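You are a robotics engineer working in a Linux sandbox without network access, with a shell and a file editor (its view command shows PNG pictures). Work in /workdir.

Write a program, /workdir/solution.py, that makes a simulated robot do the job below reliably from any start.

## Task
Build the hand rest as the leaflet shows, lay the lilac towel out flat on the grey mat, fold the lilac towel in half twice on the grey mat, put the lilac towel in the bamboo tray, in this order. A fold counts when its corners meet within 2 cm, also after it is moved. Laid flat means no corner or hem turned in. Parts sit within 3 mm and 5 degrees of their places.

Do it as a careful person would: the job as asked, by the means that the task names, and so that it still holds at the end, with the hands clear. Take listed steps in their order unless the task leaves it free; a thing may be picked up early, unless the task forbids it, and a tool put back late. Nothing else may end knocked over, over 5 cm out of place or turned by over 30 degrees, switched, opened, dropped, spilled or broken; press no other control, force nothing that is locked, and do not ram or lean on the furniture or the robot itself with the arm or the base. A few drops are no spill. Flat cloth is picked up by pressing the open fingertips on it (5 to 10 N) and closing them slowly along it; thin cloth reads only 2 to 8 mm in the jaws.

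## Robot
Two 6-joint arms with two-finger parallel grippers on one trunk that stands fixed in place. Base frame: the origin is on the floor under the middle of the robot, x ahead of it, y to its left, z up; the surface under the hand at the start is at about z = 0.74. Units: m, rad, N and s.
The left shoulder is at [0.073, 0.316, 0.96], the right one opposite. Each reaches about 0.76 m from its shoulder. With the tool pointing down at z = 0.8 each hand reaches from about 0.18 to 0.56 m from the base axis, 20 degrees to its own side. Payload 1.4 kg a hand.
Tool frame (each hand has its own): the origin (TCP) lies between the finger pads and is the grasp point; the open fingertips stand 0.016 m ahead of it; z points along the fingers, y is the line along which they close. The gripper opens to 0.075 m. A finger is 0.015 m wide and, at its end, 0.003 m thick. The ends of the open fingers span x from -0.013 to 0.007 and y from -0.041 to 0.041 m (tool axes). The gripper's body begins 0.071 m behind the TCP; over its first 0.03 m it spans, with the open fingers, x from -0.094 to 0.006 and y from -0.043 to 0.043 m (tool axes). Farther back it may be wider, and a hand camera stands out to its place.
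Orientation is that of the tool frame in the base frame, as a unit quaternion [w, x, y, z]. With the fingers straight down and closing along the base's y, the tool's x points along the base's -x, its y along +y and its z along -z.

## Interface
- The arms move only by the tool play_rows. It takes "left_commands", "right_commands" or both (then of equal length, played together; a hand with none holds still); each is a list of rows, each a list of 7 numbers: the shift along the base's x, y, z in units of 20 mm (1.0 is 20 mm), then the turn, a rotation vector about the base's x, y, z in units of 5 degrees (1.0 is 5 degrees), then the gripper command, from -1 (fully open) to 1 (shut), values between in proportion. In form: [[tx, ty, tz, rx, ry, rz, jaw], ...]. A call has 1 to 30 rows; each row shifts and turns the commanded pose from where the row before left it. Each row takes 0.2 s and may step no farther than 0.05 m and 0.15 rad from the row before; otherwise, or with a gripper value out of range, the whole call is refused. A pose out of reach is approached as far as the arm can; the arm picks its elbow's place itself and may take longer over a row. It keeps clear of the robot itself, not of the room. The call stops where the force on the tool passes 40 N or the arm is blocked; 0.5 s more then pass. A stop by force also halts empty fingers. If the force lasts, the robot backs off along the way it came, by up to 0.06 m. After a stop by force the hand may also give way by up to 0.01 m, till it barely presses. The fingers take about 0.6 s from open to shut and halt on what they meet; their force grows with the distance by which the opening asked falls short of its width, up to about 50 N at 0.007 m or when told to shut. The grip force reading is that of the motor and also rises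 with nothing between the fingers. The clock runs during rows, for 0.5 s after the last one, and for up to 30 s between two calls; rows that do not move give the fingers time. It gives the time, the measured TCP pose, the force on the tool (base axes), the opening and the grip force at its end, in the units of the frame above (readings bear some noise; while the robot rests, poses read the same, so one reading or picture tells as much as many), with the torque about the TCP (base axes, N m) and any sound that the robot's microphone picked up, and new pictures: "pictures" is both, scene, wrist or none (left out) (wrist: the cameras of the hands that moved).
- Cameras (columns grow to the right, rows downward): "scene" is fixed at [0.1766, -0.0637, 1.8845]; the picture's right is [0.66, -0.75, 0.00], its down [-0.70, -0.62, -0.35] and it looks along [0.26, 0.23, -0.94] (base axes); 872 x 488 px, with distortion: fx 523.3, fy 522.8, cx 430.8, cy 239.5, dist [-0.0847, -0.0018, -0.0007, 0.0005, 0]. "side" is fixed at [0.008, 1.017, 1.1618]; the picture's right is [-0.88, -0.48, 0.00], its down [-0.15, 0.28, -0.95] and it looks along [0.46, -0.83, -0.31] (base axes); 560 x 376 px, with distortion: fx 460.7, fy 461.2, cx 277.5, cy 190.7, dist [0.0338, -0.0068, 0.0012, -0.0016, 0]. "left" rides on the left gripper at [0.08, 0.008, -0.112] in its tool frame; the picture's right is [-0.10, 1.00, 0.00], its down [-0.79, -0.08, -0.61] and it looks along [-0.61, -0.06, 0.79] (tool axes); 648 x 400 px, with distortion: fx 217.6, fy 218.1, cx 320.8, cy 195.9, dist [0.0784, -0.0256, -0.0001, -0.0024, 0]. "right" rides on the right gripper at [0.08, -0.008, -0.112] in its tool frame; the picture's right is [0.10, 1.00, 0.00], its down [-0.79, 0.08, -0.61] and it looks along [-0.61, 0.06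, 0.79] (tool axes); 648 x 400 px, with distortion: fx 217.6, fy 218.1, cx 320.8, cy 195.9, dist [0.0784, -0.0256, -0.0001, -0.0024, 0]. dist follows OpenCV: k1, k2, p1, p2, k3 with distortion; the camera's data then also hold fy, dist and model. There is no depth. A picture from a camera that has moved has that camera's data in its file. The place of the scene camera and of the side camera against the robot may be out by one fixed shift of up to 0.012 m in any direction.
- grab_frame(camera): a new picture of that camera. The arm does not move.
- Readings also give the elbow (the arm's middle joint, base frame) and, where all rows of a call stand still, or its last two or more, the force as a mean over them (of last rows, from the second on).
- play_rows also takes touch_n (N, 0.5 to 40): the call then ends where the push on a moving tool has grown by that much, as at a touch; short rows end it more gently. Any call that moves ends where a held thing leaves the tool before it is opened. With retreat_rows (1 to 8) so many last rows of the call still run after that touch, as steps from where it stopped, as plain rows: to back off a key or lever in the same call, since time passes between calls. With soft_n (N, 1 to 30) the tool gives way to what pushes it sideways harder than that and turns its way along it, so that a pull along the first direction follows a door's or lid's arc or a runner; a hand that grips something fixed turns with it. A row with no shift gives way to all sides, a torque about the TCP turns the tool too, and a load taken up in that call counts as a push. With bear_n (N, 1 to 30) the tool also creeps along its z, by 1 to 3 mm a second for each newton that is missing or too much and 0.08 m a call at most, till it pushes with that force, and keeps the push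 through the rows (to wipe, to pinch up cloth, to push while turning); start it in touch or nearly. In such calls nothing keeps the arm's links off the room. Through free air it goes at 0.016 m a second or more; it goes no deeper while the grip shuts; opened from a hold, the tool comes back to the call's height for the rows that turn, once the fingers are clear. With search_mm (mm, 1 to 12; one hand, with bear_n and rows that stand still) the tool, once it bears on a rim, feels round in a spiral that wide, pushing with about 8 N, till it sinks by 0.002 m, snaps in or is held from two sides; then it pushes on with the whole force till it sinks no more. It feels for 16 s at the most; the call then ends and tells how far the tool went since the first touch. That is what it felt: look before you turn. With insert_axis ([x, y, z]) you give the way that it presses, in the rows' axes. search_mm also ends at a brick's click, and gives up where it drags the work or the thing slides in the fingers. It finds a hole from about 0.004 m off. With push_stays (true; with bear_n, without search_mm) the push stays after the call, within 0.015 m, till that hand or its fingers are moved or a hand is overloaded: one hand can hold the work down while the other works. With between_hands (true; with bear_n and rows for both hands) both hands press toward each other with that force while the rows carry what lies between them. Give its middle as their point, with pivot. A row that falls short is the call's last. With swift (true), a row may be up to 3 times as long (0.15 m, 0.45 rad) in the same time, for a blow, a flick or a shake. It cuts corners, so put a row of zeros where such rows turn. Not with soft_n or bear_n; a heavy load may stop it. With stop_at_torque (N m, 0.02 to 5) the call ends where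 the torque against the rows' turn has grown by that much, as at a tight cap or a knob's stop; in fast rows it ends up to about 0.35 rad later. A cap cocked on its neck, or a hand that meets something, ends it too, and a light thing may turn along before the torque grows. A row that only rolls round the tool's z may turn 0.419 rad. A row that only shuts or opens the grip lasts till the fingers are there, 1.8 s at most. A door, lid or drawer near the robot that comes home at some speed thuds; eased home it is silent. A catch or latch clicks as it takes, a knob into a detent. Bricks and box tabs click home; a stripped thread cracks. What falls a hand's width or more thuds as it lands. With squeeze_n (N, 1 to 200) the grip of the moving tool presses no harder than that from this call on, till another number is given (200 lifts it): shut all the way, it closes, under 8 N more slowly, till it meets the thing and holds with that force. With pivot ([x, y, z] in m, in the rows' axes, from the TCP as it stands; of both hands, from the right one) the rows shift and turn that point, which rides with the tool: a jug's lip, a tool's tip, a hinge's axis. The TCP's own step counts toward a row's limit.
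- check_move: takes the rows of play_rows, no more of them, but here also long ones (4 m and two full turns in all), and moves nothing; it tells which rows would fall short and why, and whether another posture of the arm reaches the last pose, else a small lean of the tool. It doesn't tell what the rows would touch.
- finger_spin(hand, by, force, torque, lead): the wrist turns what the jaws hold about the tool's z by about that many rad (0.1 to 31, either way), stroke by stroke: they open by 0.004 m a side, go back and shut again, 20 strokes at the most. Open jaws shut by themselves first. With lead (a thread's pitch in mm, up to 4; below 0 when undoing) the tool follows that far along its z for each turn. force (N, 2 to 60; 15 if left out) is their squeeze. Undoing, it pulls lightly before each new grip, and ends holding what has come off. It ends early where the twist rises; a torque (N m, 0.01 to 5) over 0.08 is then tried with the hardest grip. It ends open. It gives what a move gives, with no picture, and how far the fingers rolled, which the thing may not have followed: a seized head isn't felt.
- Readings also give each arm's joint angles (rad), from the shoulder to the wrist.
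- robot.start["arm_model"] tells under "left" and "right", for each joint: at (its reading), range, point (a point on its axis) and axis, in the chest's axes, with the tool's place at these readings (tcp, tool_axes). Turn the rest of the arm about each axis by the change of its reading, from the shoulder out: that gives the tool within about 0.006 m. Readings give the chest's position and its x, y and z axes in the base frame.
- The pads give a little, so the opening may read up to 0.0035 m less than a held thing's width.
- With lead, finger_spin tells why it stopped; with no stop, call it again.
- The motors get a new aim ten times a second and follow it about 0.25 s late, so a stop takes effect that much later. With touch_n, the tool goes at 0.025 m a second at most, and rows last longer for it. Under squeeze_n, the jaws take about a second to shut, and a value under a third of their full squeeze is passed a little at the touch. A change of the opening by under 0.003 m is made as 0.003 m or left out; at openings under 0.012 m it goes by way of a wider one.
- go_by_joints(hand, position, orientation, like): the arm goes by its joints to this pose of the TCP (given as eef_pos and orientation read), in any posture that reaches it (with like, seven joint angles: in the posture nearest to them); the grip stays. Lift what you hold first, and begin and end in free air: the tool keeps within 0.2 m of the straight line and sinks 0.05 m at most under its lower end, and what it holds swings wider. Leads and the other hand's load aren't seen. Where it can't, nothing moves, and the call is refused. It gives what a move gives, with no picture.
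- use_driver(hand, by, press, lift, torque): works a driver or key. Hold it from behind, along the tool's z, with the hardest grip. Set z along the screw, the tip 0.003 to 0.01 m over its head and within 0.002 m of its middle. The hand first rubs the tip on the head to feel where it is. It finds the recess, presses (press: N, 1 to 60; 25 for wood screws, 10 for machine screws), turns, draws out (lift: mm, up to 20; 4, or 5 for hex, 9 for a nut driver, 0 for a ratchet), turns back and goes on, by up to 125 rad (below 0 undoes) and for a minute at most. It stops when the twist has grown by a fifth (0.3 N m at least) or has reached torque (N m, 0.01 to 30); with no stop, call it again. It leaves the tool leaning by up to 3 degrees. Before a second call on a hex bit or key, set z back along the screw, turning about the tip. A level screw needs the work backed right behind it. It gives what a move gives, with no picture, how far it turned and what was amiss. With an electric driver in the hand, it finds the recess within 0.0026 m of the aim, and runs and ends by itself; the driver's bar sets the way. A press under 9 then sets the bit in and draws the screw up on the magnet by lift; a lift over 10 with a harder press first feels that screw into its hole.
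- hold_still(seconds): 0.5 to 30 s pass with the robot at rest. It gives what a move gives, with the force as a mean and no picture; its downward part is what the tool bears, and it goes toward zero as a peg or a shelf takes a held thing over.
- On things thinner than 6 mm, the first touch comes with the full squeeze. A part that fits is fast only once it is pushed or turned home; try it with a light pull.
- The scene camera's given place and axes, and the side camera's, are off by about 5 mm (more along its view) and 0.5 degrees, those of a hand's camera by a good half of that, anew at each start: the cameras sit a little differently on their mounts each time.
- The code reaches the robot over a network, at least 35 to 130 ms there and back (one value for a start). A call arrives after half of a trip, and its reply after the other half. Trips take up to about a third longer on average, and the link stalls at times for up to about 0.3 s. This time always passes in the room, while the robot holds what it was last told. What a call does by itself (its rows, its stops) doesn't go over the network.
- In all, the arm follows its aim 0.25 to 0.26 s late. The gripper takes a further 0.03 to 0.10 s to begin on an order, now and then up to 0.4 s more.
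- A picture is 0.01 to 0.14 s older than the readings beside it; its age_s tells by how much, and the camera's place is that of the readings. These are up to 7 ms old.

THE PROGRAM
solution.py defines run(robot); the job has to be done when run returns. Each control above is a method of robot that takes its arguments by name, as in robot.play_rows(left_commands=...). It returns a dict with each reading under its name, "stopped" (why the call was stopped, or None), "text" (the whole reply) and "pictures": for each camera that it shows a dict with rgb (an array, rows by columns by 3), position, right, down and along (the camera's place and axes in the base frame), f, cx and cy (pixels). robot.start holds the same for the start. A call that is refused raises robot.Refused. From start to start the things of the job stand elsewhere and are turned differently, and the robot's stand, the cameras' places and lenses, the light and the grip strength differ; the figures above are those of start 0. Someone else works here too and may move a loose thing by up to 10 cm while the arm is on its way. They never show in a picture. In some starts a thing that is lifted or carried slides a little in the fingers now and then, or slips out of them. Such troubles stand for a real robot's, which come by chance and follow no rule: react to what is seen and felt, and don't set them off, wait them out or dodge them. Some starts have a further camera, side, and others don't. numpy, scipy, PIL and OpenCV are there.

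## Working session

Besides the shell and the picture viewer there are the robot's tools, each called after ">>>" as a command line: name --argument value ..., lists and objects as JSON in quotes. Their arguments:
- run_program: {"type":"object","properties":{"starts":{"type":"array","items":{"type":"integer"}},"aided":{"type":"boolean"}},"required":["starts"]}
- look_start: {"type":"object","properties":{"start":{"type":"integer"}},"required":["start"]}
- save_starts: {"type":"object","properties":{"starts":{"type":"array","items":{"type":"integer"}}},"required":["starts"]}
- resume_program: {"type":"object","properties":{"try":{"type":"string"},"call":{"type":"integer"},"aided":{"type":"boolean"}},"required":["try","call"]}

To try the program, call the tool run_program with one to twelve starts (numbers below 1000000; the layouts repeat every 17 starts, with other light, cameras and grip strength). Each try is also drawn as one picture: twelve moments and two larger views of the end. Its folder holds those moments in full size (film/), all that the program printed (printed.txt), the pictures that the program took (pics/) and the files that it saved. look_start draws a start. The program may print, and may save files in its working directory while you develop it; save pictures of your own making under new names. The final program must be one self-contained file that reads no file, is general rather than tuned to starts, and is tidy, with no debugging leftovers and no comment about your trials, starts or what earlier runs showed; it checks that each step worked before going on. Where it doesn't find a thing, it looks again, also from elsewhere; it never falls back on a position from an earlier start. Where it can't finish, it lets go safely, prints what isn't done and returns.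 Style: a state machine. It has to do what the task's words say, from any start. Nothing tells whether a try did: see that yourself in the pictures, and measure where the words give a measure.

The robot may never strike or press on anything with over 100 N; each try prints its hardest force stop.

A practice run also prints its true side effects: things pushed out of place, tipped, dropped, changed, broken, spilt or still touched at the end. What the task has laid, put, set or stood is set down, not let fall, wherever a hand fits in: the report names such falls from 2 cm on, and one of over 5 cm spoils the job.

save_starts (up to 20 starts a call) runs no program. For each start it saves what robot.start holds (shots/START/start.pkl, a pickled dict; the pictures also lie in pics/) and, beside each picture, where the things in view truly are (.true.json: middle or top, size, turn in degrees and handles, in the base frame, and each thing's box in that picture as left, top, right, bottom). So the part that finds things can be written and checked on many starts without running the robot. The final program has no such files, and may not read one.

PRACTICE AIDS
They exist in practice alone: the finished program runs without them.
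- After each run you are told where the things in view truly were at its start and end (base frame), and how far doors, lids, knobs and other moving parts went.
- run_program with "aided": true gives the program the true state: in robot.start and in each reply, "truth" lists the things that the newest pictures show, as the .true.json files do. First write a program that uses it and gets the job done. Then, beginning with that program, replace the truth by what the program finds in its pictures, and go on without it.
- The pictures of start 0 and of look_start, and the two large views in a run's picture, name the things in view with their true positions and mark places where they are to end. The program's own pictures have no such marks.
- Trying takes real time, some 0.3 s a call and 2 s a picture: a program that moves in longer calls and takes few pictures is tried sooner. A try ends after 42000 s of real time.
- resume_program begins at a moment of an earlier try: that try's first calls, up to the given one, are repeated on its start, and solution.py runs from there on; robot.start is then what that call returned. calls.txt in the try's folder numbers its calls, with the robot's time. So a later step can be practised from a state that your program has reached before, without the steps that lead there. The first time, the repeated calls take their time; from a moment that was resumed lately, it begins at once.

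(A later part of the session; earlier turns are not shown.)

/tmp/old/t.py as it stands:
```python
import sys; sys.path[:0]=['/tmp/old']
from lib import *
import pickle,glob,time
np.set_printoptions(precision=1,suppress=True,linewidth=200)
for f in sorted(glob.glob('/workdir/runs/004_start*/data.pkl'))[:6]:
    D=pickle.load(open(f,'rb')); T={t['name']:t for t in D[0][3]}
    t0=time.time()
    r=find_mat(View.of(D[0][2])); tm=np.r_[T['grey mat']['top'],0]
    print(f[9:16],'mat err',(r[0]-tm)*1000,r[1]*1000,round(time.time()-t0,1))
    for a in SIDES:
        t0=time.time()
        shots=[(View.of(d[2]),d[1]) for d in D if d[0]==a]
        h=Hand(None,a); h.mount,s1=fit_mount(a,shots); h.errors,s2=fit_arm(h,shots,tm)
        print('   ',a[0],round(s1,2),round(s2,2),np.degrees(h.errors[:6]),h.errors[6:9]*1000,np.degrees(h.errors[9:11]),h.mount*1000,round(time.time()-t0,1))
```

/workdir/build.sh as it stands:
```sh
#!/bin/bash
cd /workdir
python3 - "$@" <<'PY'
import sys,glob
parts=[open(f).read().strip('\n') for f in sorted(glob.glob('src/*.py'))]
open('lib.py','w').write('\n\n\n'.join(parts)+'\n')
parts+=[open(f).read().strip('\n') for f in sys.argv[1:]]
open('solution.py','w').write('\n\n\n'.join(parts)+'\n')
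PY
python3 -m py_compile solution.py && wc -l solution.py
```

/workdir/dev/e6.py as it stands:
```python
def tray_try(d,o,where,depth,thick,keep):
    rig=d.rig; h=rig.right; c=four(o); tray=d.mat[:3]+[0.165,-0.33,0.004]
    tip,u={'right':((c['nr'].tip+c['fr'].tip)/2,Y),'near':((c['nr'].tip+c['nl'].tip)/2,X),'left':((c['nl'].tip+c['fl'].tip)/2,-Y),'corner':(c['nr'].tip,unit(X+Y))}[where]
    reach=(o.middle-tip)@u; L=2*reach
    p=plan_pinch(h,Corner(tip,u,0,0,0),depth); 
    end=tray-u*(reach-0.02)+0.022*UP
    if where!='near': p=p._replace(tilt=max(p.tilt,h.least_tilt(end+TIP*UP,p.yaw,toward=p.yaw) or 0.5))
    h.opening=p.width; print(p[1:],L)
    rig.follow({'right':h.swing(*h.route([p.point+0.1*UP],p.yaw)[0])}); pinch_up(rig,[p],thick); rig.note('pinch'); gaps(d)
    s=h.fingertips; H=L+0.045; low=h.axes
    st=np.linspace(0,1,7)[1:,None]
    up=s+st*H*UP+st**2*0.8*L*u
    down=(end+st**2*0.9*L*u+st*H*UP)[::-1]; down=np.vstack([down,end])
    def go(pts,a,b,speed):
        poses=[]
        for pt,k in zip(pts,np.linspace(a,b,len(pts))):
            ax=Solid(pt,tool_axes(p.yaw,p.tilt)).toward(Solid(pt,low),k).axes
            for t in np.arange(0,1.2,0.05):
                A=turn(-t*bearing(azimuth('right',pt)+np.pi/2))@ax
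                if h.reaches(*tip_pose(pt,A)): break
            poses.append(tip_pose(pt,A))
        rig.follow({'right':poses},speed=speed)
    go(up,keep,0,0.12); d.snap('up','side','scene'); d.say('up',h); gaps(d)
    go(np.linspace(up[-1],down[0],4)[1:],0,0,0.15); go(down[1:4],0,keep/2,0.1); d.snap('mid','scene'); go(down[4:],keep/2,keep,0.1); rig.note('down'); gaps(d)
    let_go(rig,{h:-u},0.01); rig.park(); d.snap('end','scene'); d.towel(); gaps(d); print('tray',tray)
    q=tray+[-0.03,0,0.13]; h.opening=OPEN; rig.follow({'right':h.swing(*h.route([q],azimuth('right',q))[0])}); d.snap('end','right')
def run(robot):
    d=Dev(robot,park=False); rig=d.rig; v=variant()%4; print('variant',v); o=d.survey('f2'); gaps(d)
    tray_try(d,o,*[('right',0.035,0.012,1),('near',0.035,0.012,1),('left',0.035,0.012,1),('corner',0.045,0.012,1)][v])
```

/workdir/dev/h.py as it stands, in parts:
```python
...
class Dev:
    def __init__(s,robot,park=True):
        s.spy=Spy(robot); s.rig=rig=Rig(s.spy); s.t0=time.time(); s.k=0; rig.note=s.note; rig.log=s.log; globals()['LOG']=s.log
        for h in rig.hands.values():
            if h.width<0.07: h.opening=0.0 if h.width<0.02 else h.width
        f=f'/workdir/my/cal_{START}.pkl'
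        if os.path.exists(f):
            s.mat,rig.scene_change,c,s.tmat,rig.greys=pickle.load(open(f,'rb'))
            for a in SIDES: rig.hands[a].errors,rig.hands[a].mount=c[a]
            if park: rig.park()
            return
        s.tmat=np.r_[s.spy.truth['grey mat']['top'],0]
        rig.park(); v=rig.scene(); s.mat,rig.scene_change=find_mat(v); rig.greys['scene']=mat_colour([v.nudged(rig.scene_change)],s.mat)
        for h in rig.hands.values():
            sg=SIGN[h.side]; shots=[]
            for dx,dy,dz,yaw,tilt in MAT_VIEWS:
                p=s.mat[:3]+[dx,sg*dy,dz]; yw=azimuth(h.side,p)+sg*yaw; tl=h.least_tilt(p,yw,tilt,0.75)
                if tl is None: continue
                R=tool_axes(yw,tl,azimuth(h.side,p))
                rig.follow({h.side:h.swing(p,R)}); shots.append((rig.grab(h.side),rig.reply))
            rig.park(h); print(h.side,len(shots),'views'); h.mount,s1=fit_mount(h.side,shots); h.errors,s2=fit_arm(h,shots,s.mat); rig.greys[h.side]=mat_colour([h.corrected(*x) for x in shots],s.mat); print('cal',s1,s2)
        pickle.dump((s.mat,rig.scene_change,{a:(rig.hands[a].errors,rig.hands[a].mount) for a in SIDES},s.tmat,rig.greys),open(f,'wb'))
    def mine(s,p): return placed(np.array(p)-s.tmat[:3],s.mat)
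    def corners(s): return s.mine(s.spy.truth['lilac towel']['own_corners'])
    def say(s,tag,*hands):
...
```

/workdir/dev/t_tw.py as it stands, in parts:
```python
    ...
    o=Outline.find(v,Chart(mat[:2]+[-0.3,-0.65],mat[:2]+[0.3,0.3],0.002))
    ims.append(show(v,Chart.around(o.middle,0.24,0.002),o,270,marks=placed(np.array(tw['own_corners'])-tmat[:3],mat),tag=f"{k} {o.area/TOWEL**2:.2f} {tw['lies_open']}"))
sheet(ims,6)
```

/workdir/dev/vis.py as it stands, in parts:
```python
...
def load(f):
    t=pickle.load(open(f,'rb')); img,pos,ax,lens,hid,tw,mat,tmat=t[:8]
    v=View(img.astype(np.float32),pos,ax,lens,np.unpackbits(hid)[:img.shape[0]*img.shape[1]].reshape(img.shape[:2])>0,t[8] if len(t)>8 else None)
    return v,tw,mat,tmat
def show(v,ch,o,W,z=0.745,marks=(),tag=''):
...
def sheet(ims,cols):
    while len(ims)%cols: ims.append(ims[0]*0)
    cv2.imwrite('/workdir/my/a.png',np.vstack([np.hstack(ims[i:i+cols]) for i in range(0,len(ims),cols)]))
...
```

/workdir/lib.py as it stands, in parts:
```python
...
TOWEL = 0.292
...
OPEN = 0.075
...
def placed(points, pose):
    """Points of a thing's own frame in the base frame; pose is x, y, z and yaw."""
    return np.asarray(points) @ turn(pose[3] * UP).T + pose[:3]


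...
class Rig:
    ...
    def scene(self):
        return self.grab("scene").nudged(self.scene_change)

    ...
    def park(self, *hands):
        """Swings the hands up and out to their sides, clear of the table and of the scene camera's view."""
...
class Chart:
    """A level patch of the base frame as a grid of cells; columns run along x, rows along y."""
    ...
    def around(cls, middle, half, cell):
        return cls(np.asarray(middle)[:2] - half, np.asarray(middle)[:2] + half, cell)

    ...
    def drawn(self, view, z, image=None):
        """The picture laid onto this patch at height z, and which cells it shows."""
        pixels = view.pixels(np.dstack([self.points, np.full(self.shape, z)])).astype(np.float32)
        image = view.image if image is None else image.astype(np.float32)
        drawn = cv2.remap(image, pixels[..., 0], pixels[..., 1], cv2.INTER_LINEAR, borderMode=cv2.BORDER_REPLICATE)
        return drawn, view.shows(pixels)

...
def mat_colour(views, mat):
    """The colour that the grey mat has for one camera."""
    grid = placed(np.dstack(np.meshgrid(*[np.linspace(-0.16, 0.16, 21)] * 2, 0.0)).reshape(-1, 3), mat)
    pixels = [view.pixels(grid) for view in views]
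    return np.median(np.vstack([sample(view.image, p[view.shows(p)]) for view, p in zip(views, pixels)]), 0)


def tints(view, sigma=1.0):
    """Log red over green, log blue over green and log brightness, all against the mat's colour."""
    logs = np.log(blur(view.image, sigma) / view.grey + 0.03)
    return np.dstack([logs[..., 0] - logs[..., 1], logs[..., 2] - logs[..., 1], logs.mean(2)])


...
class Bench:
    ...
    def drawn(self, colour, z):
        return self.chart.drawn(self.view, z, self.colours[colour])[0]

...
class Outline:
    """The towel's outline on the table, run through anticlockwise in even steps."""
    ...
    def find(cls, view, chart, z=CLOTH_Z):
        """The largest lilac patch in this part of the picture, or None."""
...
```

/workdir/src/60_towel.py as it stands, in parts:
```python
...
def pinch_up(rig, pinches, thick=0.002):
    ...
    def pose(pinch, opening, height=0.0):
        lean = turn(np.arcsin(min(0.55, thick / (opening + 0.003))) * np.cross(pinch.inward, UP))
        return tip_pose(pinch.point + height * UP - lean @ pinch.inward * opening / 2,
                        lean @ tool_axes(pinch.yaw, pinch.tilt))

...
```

View /workdir/my/a.png

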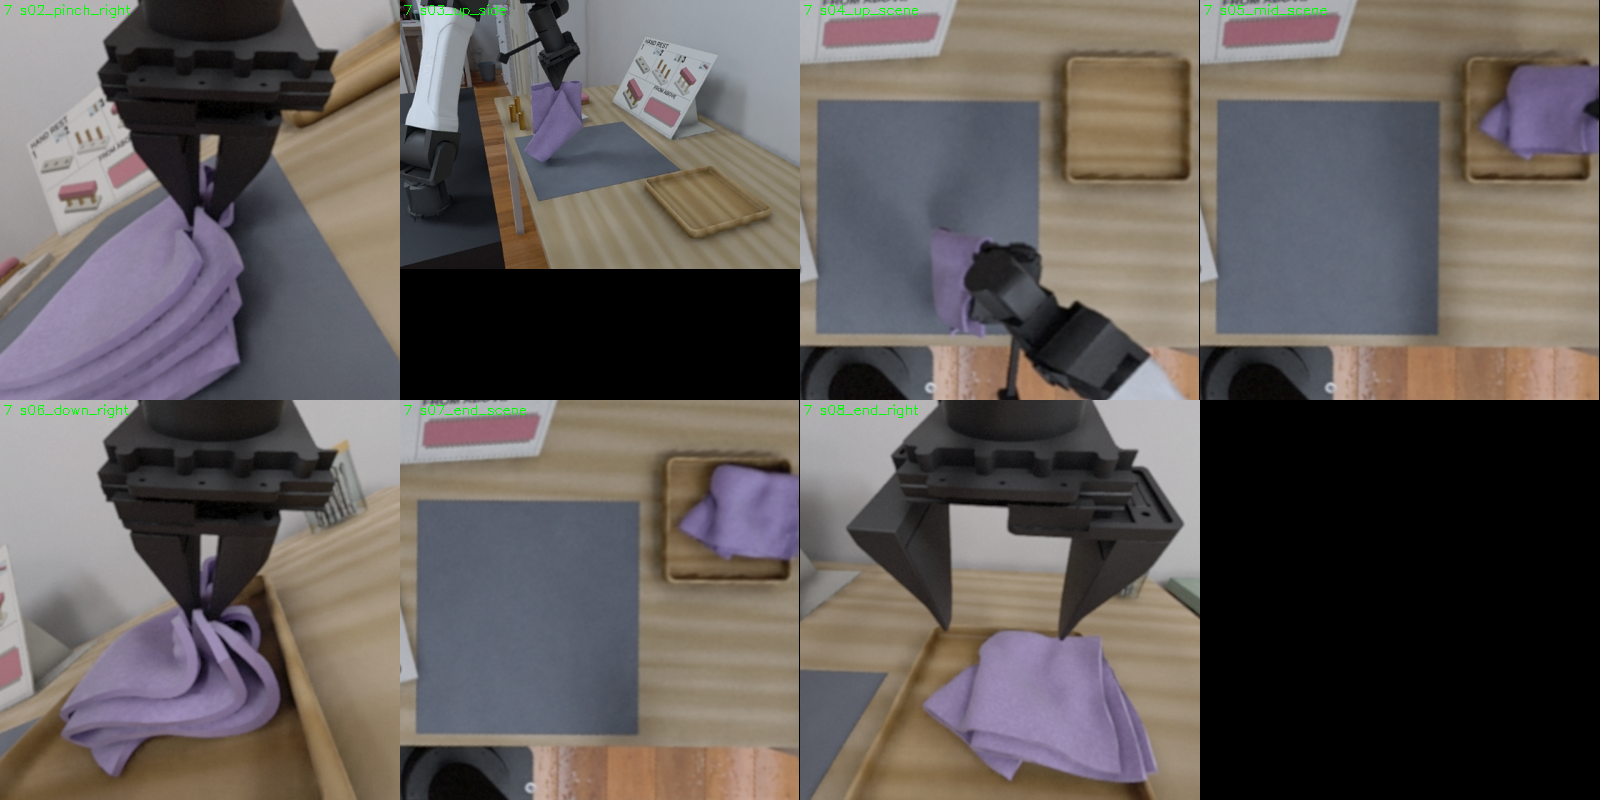

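```bash
cd /workdir; sed -i 's/min(0.55, thick/min(0.74, thick/' src/60_towel.py; sed -i "s/0.035,0.012,1/0.035,0.021,1/g; s/0.045,0.012,1/0.045,0.021,1/; s/reach-0.02)+0.022/reach-0.03)+0.022/" dev/e6.py
python3 - <<'E'
p='/workdir/dev/h.py'; s=open(p).read()
s=s.replace("        rig.park(); v=rig.scene(); s.mat","        for h in rig.hands.values(): h.opening=OPEN\n        rig.park(); v=rig.scene(); s.mat")
open(p,'w').write(s)
E
rm -rf my/var/* my/cal_7.pkl; ./build.sh dev/h.py dev/t.py dev/e6.py
```

```text
1861 solution.py
```

>>> resume_program --try "020_start7" --call 108 --aided true

```text
start 7: the program ran to its end; ended at 291 s after 65 calls; force stops 0; side effects: none; picture: runs/029_start7/film.png
truly, at the start (base frame, m): hand rest foot middle [0.443, 0.247, 0.749], turned -165.0 degrees; wrist cushion middle [0.509, 0.427, 0.76], turned 13.0 degrees; gold post middle [0.282, 0.334, 0.772], turned 173.0 degrees; gold post middle [0.312, 0.422, 0.772], turned 31.0 degrees; gold post middle [0.301, 0.253, 0.772], turned -93.0 degrees; lilac towel middle [0.416, -0.357, 0.761], its own corners [[0.507, -0.294, 0.743], [0.453, -0.402, 0.743], [0.451, -0.466, 0.748], [0.314, -0.263, 0.75]], 32% lying open; grey mat top [0.462, 0.0, 0.741], turned -90.0 degrees; tray top [0.627, -0.33, 0.745], turned -90.0 degrees
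truly, at the end (base frame, m): hand rest foot middle [0.443, 0.247, 0.749], turned -165.0 degrees; wrist cushion middle [0.509, 0.427, 0.76], turned 13.0 degrees; gold post middle [0.282, 0.334, 0.772], turned 173.0 degrees; gold post middle [0.312, 0.422, 0.772], turned 31.0 degrees; gold post middle [0.301, 0.253, 0.772], turned -93.0 degrees; lilac towel middle [0.636, -0.344, 0.763], its own corners [[0.576, -0.428, 0.773], [0.568, -0.335, 0.748], [0.564, -0.388, 0.76], [0.562, -0.414, 0.767]], 24% lying open; grey mat top [0.462, 0.0, 0.741], turned -90.0 degrees; tray top [0.627, -0.33, 0.745], turned -90.0 degrees; bamboo tray middle [0.627, -0.33, 0.752], turned -90.0 degrees; cotton bud pot middle [0.892, -0.55, 0.787], turned -90.0 degrees
```

>>> resume_program --try "020_start7" --call 108 --aided true

```text
start 7: the program ran to its end; ended at 233 s after 22 calls; force stops 0; side effects: none; picture: runs/030_start7/film.png
truly, at the start (base frame, m): hand rest foot middle [0.443, 0.247, 0.749], turned -165.0 degrees; wrist cushion middle [0.509, 0.427, 0.76], turned 13.0 degrees; gold post middle [0.282, 0.334, 0.772], turned 173.0 degrees; gold post middle [0.312, 0.422, 0.772], turned 31.0 degrees; gold post middle [0.301, 0.253, 0.772], turned -93.0 degrees; lilac towel middle [0.416, -0.357, 0.761], its own corners [[0.507, -0.294, 0.743], [0.453, -0.402, 0.743], [0.451, -0.466, 0.748], [0.314, -0.263, 0.75]], 32% lying open; grey mat top [0.462, 0.0, 0.741], turned -90.0 degrees; tray top [0.627, -0.33, 0.745], turned -90.0 degrees
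truly, at the end (base frame, m): hand rest foot middle [0.443, 0.247, 0.749], turned -165.0 degrees; wrist cushion middle [0.509, 0.427, 0.76], turned 13.0 degrees; gold post middle [0.282, 0.334, 0.772], turned 173.0 degrees; gold post middle [0.312, 0.422, 0.772], turned 31.0 degrees; gold post middle [0.301, 0.253, 0.772], turned -93.0 degrees; lilac towel middle [0.645, -0.29, 0.769], its own corners [[0.661, -0.322, 0.748], [0.587, -0.254, 0.75], [0.572, -0.379, 0.748], [0.592, -0.37, 0.748]], 26% lying open; grey mat top [0.462, 0.0, 0.741], turned -90.0 degrees; tray top [0.627, -0.33, 0.745], turned -90.0 degrees; bamboo tray middle [0.627, -0.33, 0.752], turned -90.0 degrees; cotton bud pot middle [0.892, -0.55, 0.787], turned -90.0 degrees
```

>>> resume_program --try "020_start7" --call 108 --aided true

```text
start 7: the program ran to its end; ended at 228 s after 22 calls; force stops 0; side effects: none; picture: runs/031_start7/film.png
truly, at the start (base frame, m): hand rest foot middle [0.443, 0.247, 0.749], turned -165.0 degrees; wrist cushion middle [0.509, 0.427, 0.76], turned 13.0 degrees; gold post middle [0.282, 0.334, 0.772], turned 173.0 degrees; gold post middle [0.312, 0.422, 0.772], turned 31.0 degrees; gold post middle [0.301, 0.253, 0.772], turned -93.0 degrees; lilac towel middle [0.416, -0.357, 0.761], its own corners [[0.507, -0.294, 0.743], [0.453, -0.402, 0.743], [0.451, -0.466, 0.748], [0.314, -0.263, 0.75]], 32% lying open; grey mat top [0.462, 0.0, 0.741], turned -90.0 degrees; tray top [0.627, -0.33, 0.745], turned -90.0 degrees
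truly, at the end (base frame, m): hand rest foot middle [0.443, 0.247, 0.749], turned -165.0 degrees; wrist cushion middle [0.509, 0.427, 0.76], turned 13.0 degrees; gold post middle [0.282, 0.334, 0.772], turned 173.0 degrees; gold post middle [0.312, 0.422, 0.772], turned 31.0 degrees; gold post middle [0.301, 0.253, 0.772], turned -93.0 degrees; lilac towel middle [0.635, -0.288, 0.768], its own corners [[0.563, -0.323, 0.754], [0.574, -0.318, 0.748], [0.569, -0.324, 0.768], [0.569, -0.335, 0.748]], 21% lying open; grey mat top [0.462, 0.0, 0.741], turned -90.0 degrees; tray top [0.627, -0.33, 0.745], turned -90.0 degrees; bamboo tray middle [0.627, -0.33, 0.752], turned -90.0 degrees; cotton bud pot middle [0.892, -0.55, 0.787], turned -90.0 degrees
```

>>> resume_program --try "020_start7" --call 108 --aided true

```text
start 7: the program ran to its end; ended at 224 s after 22 calls; force stops 1, the hardest at 47 N; side effects: none; picture: runs/032_start7/film.png
truly, at the start (base frame, m): hand rest foot middle [0.443, 0.247, 0.749], turned -165.0 degrees; wrist cushion middle [0.509, 0.427, 0.76], turned 13.0 degrees; gold post middle [0.282, 0.334, 0.772], turned 173.0 degrees; gold post middle [0.312, 0.422, 0.772], turned 31.0 degrees; gold post middle [0.301, 0.253, 0.772], turned -93.0 degrees; lilac towel middle [0.416, -0.357, 0.761], its own corners [[0.507, -0.294, 0.743], [0.453, -0.402, 0.743], [0.451, -0.466, 0.748], [0.314, -0.263, 0.75]], 32% lying open; grey mat top [0.462, 0.0, 0.741], turned -90.0 degrees; tray top [0.627, -0.33, 0.745], turned -90.0 degrees
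truly, at the end (base frame, m): hand rest foot middle [0.443, 0.247, 0.749], turned -165.0 degrees; wrist cushion middle [0.509, 0.427, 0.76], turned 13.0 degrees; gold post middle [0.282, 0.334, 0.772], turned 173.0 degrees; gold post middle [0.312, 0.422, 0.772], turned 31.0 degrees; gold post middle [0.301, 0.253, 0.772], turned -93.0 degrees; lilac towel middle [0.616, -0.319, 0.764], its own corners [[0.53, -0.378, 0.755], [0.561, -0.256, 0.748], [0.54, -0.376, 0.769], [0.536, -0.386, 0.767]], 25% lying open; grey mat top [0.462, 0.0, 0.741], turned -90.0 degrees; tray top [0.627, -0.33, 0.745], turned -90.0 degrees; bamboo tray middle [0.627, -0.33, 0.752], turned -90.0 degrees; cotton bud pot middle [0.892, -0.55, 0.787], turned -90.0 degrees
```

```bash
cd /workdir; for r in 029 030 031 032; do grep -v "views\|^cal\|^tray" runs/${r}_start7/log.txt | cut -c1-170; done; python3 dev/crop.py 4 400 $(for r in 029 030 031 032; do ls runs/${r}_start7/s0[2368]*.png; done)
```

```text
variant 0
   towel f2 area 0.28 open 0.28 top 0.785 [[302, -153, 753], [294, -144, 744], [312, -142, 765], [303, -158, 759]] sides [16. 28. 19.  8.]
   flat gaps [[12, 14, 5], [18, 17], [17]]
(array([ 0.375, -0.125,  0.741]), array([-0.008,  1.   ,  0.   ]), 0.043000000000000003, np.float64(0.007935625090080167), np.float64(0.4)) 0.15457306105091162
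[51 t=265.6 real=69] pinch   r p=[ 377 -126  757] w=7.1 f=[-1 -1  3]
   flat gaps [[13, 15, 7], [19, 20], [18]]
[54 t=268.9 real=82] up   r p=[375   0 955] w=6.3 f=[-2 -2 -1]
   flat gaps [[47, 15, 7], [63, 54], [9]]
[59 t=276.8 real=106] down   r p=[ 637 -376  772] w=6.3 f=[-4  1  2]
   flat gaps [[72, 20, 5], [52, 67], [15]]
   towel  open 0.24 top 0.788 [[582, -430, 773], [574, -337, 748], [570, -389, 760], [568, -415, 767]] sides [97. 54. 27. 21.]
   flat gaps [[93, 41, 19], [53, 79], [26]]
variant 1
   towel f2 area 0.28 open 0.28 top 0.785 [[302, -153, 753], [294, -144, 744], [312, -142, 765], [303, -158, 759]] sides [16. 28. 19.  8.]
   flat gaps [[12, 14, 5], [18, 17], [17]]
(array([ 0.335, -0.087,  0.741]), array([ 1.   , -0.012,  0.   ]), 0.043000000000000003, np.float64(1.5583896657691172), np.float64(0.0)) 0.13528778611103298
[8 t=207.5 real=58] pinch   r p=[342 -86 761] w=5.0 f=[-2  0  5]
   flat gaps [[11, 33, 4], [43, 14], [29]]
[11 t=210.7 real=75] up   r p=[450 -87 938] w=4.2 f=[-3 -1 -1]
   flat gaps [[27, 135, 111], [156, 136], [43]]
[16 t=218.4 real=104] down   r p=[ 597 -331  767] w=4.2 f=[-1  0  1]
   flat gaps [[101, 107, 82], [124, 114], [24]]
   towel  open 0.26 top 0.802 [[668, -324, 748], [594, -256, 750], [578, -381, 748], [598, -372, 748]] sides [101. 126.  22.  84.]
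   flat gaps [[100, 105, 84], [125, 116], [21]]
variant 2
   towel f2 area 0.28 open 0.28 top 0.785 [[302, -153, 753], [294, -144, 744], [312, -142, 765], [303, -158, 759]] sides [16. 28. 19.  8.]
   flat gaps [[12, 14, 5], [18, 17], [17]]
(array([ 0.369, -0.039,  0.741]), array([-0., -1.,  0.]), 0.043000000000000003, np.float64(-4.5230762606984776e-05), np.float64(0.375)) 0.15587598189952565
[8 t=202.1 real=27] pinch   r p=[378 -33 755] w=7.8 f=[0 2 5]
   flat gaps [[12, 19, 5], [18, 17], [24]]
[11 t=205.7 real=44] up   r p=[ 372 -163  952] w=7.3 f=[1 1 0]
   flat gaps [[14, 25, 14], [36, 25], [11]]
[16 t=214.0 real=75] down   r p=[ 638 -287  774] w=6.9 f=[-4 -1  4]
   flat gaps [[11, 8, 14], [6, 17], [11]]
   towel  open 0.21 top 0.807 [[570, -324, 754], [581, -320, 748], [576, -326, 768], [575, -337, 748]] sides [13. 21. 23. 15.]
   flat gaps [[12, 6, 13], [7, 17], [11]]
variant 3
   towel f2 area 0.28 open 0.28 top 0.785 [[302, -153, 753], [294, -144, 744], [312, -142, 765], [303, -158, 759]] sides [16. 28. 19.  8.]
   flat gaps [[12, 14, 5], [18, 17], [17]]
(array([ 0.335, -0.135,  0.741]), array([0.689, 0.725, 0.   ]), 0.053, np.float64(-0.7598516286469933), np.float64(0.17500000000000002)) 0.21055387653785027
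[8 t=198.2 real=22] pinch   r p=[ 320 -150  755] w=3.8 f=[0 0 3]
   flat gaps [[20, 3, 4], [20, 23], [7]]
[11 t=202.4 real=44] up   r p=[ 434  -33 1007] w=3.8 f=[1 1 0]
   flat gaps [[102, 3, 6], [104, 105], [8]]
[16 t=211.5 real=72] down   r p=[ 581 -386  767] w=3.6 f=[-1  0  2]
   flat gaps [[120, 3, 6], [117, 125], [8]]
   towel  open 0.25 top 0.792 [[536, -379, 755], [568, -257, 748], [546, -377, 769], [542, -387, 767]] sides [126. 124.  11.  16.]
   flat gaps [[125, 10, 10], [121, 132], [10]]
```

View /workdir/my/a.png

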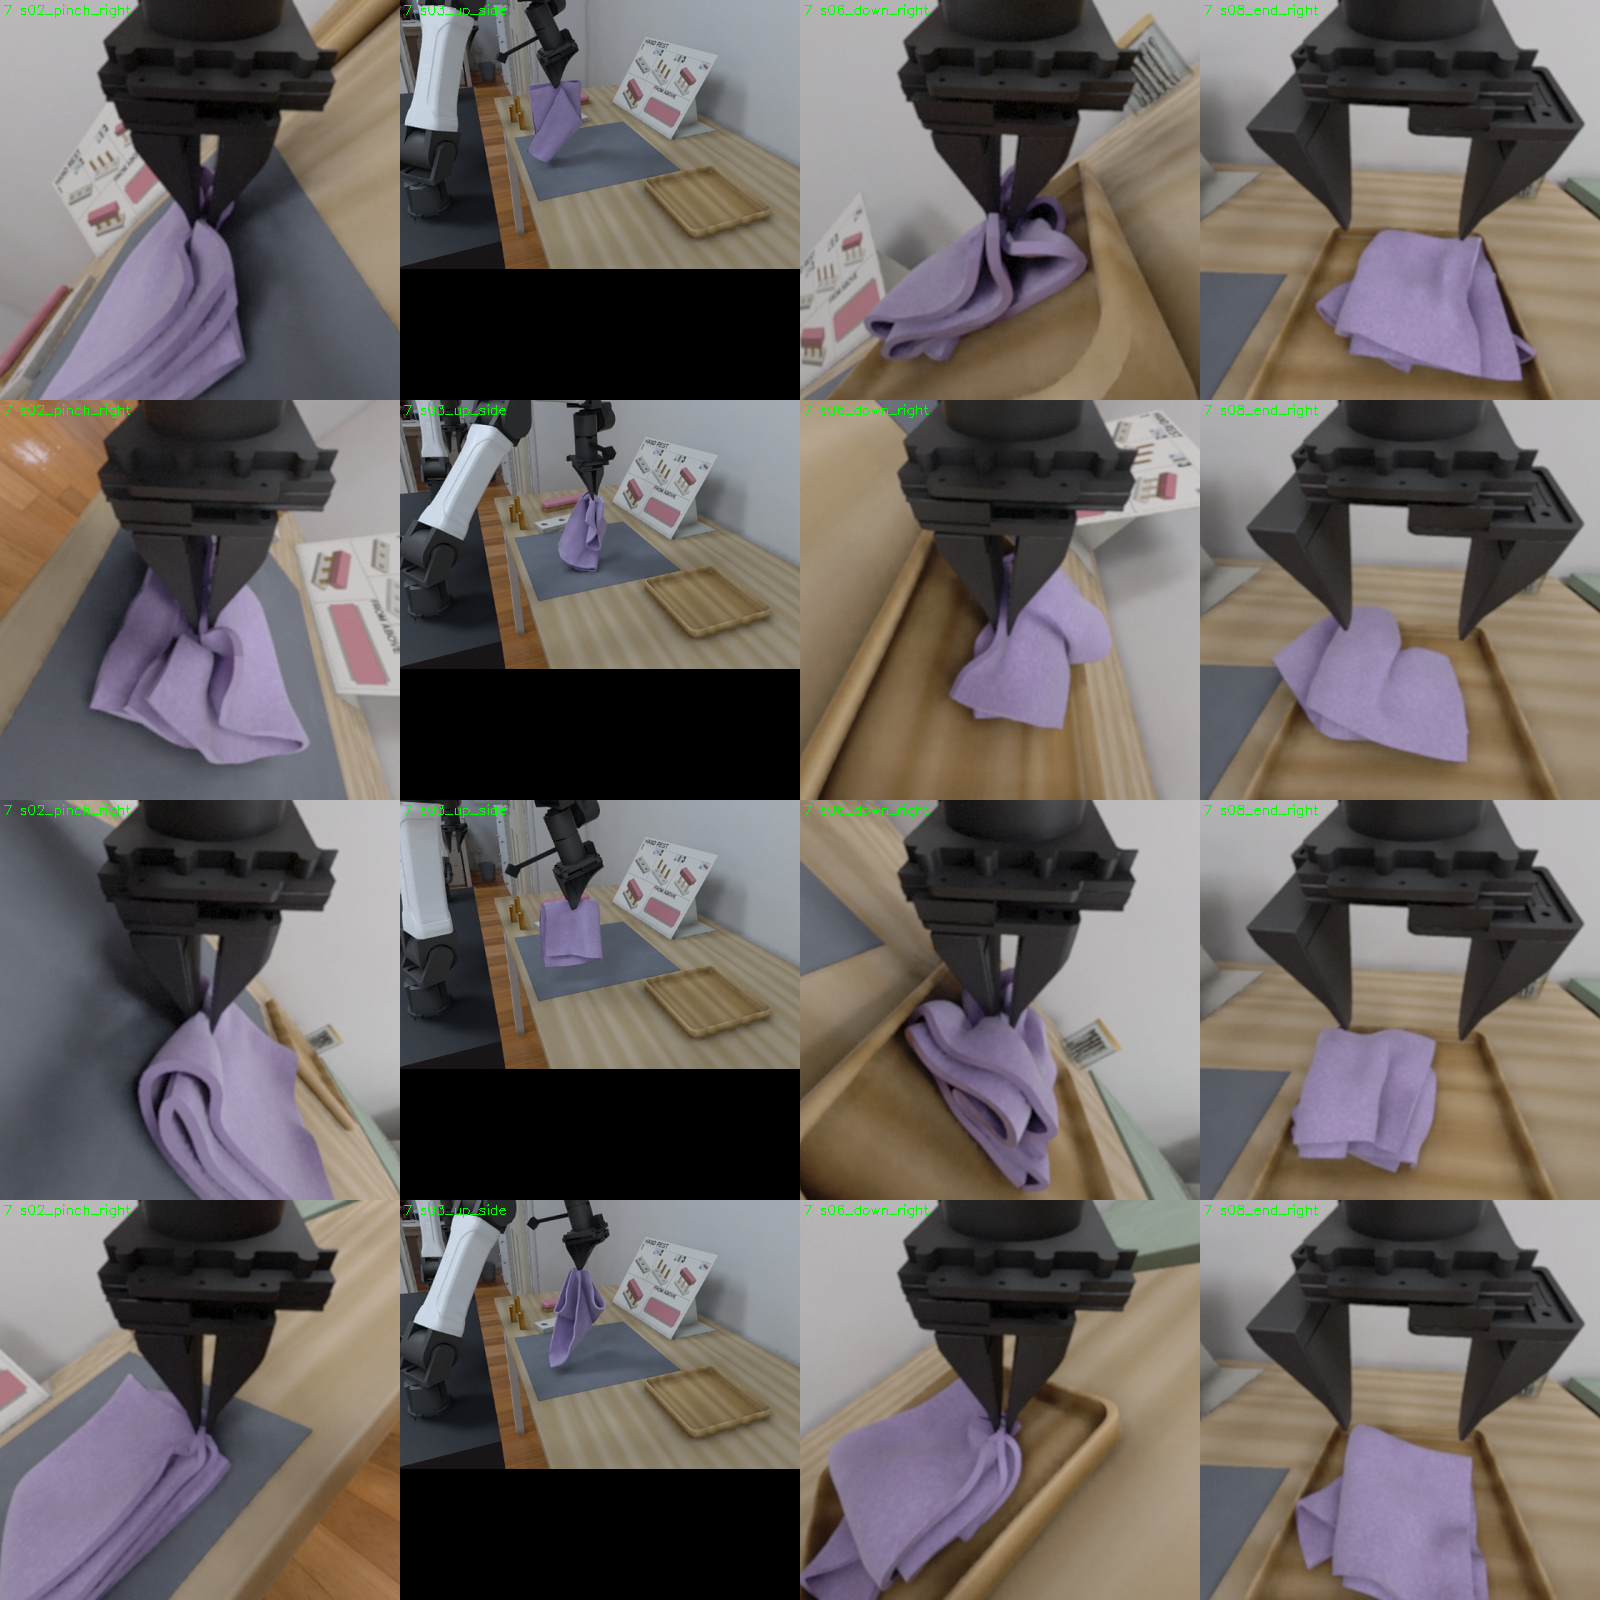

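```bash
cd /workdir
ls runs/*/s*_d_scene.pkl | awk -F/ '{print $2}' | uniq -c | tr '\n' ' '; cat > dev/t_o.py <<'E'
from vis import *
ims=[]
for f in sys.argv[3:]:
    v,tw,mat,tmat=load(f)
    if v.grey is None: v.grey=mat_colour([v],mat)
    ch=Chart(mat[:2]+[-0.3,-0.5],mat[:2]+[0.3,0.25],0.002); o=Outline.find(v,ch)
    im=show(v,ch,o,int(sys.argv[2]),marks=placed(np.array(tw['own_corners'])-tmat[:3],mat) if tw else [],tag=f.split('/')[-2].replace('start','')+' '+os.path.basename(f)[:-10]+(f" {tw['lies_open']}" if tw else '')+(f' a{o.area/TOWEL**2:.2f}' if o else ''))
    ims.append(im[:int(im.shape[0]*0.8)])
sheet(ims,int(sys.argv[1]))
E
```

```text
      1 009_start12       2 009_start3       1 009_start4       2 009_start7 
```

```bash
cd /workdir; ls runs/00[5-9]*/s*scene.pkl | awk -F/ '{print $2"/"$3}' | tr '\n' ' ' | cut -c1-1500; python3 dev/t_o.py 4 400 runs/009_start*/s*_d_scene.pkl runs/009_start*/s*_0_scene.pkl
```

```text
005_start12/s01_0_scene.pkl 005_start12/s10_end_scene.pkl 005_start4/s01_0_scene.pkl 005_start4/s10_end_scene.pkl 005_start7/s01_0_scene.pkl 005_start7/s10_end_scene.pkl 006_start3/s01_0_scene.pkl 006_start3/s02_dragged_scene.pkl 006_start3/s03_hang_scene.pkl 006_start3/s07_flat_scene.pkl 006_start4/s01_0_scene.pkl 006_start4/s02_dragged_scene.pkl 006_start4/s03_hang_scene.pkl 006_start4/s07_flat_scene.pkl 006_start7/s01_0_scene.pkl 006_start7/s02_dragged_scene.pkl 006_start7/s03_hang_scene.pkl 006_start7/s07_flat_scene.pkl 007_start12/s01_dragged_scene.pkl 007_start12/s02_hang_scene.pkl 007_start12/s06_flat_scene.pkl 007_start3/s01_dragged_scene.pkl 007_start3/s02_hang_scene.pkl 007_start3/s06_flat_scene.pkl 007_start4/s01_dragged_scene.pkl 007_start4/s02_hang_scene.pkl 007_start4/s06_flat_scene.pkl 007_start7/s01_dragged_scene.pkl 007_start7/s02_hang_scene.pkl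 007_start7/s06_flat_scene.pkl 008_start12/s01_0_scene.pkl 009_start12/s01_0_scene.pkl 009_start12/s02_d_scene.pkl 009_start3/s01_0_scene.pkl 009_start3/s02_d_scene.pkl 009_start3/s07_d_scene.pkl 009_start4/s01_0_scene.pkl 009_start4/s02_d_scene.pkl 009_start7/s01_0_scene.pkl 009_start7/s02_d_scene.pkl 009_start7/s07_d_scene.pkl 009_start9/s01_0_scene.pkl 
```

View /workdir/my/a.png

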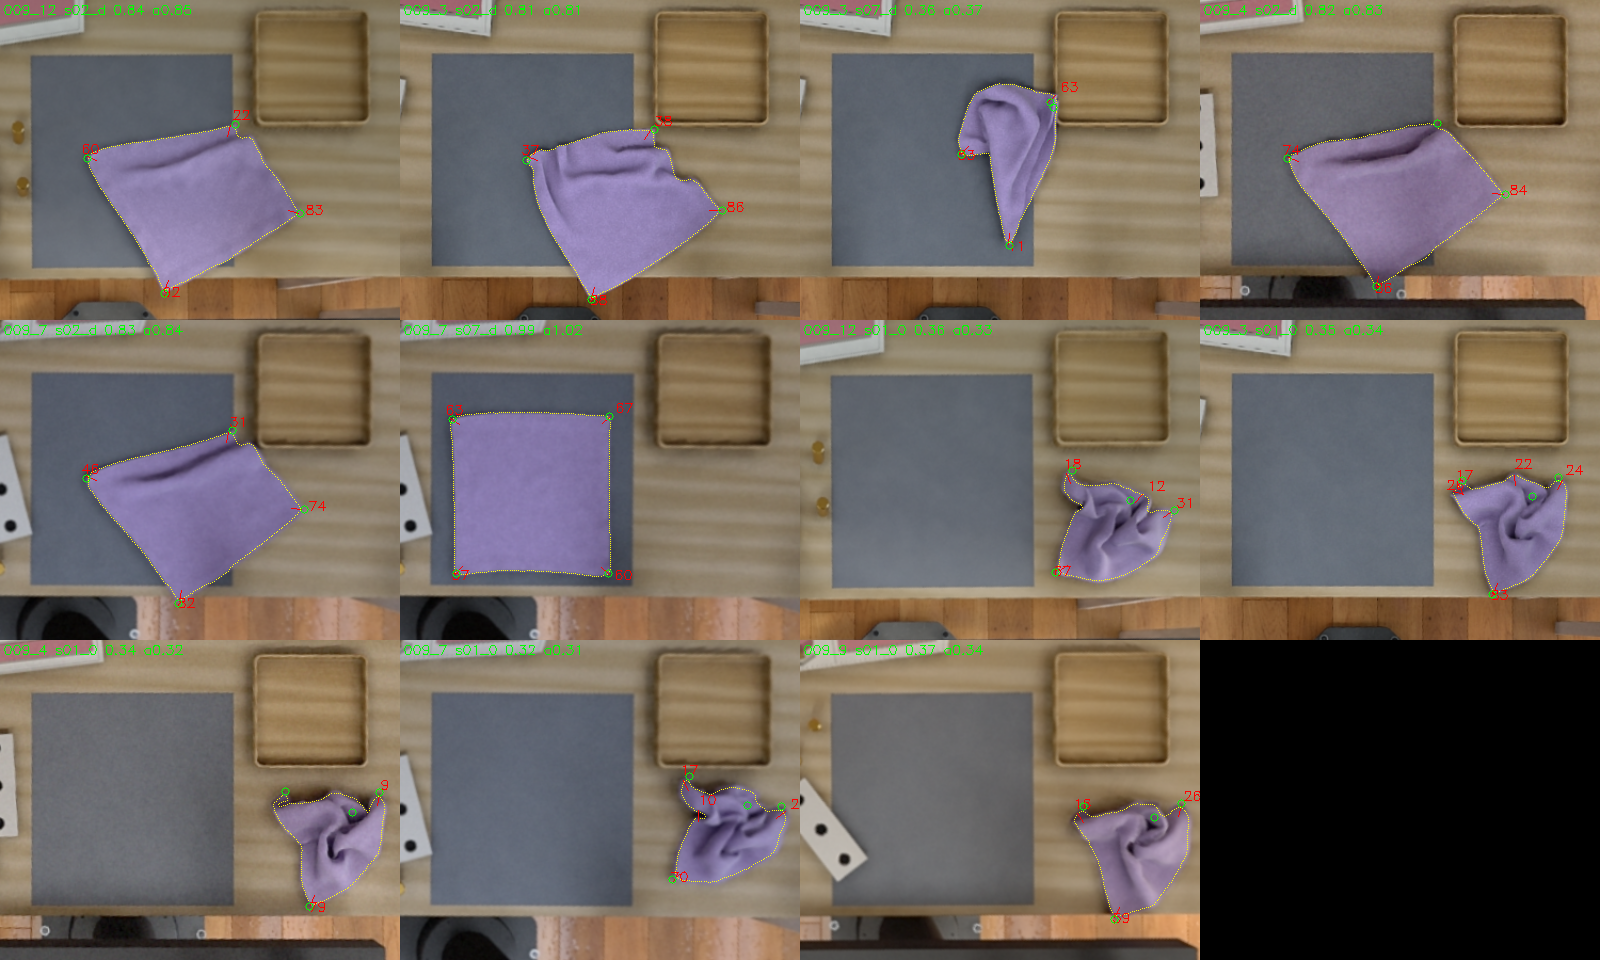

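```bash
cd /workdir; cat > /tmp/z.py <<'E'
import sys; sys.path.insert(0,'/workdir/dev')
from vis import *
ims=[]
for d in sorted(glob.glob('/workdir/runs/027_start*')):
    v,tw,mat,tmat=load(sorted(glob.glob(d+'/s*_b_scene.pkl'))[0])
    ch=Chart.around(mat[:2]+[0.165,-0.33],0.2,0.002); ims.append(show(v,ch,None,200,0.764,tag=d[-7:]))
    t=ch.drawn(v,0.764,tints(v,0.8))[0]; s=(-t[...,1]); s=np.clip((s-np.median(s))*600+100,0,255).astype(np.uint8).T[::-1,::-1]; ims.append(np.dstack([cv2.resize(s,(200,200))]*3))
sheet(ims,8)
E
python3 /tmp/z.py
```

```text
(no output)
```

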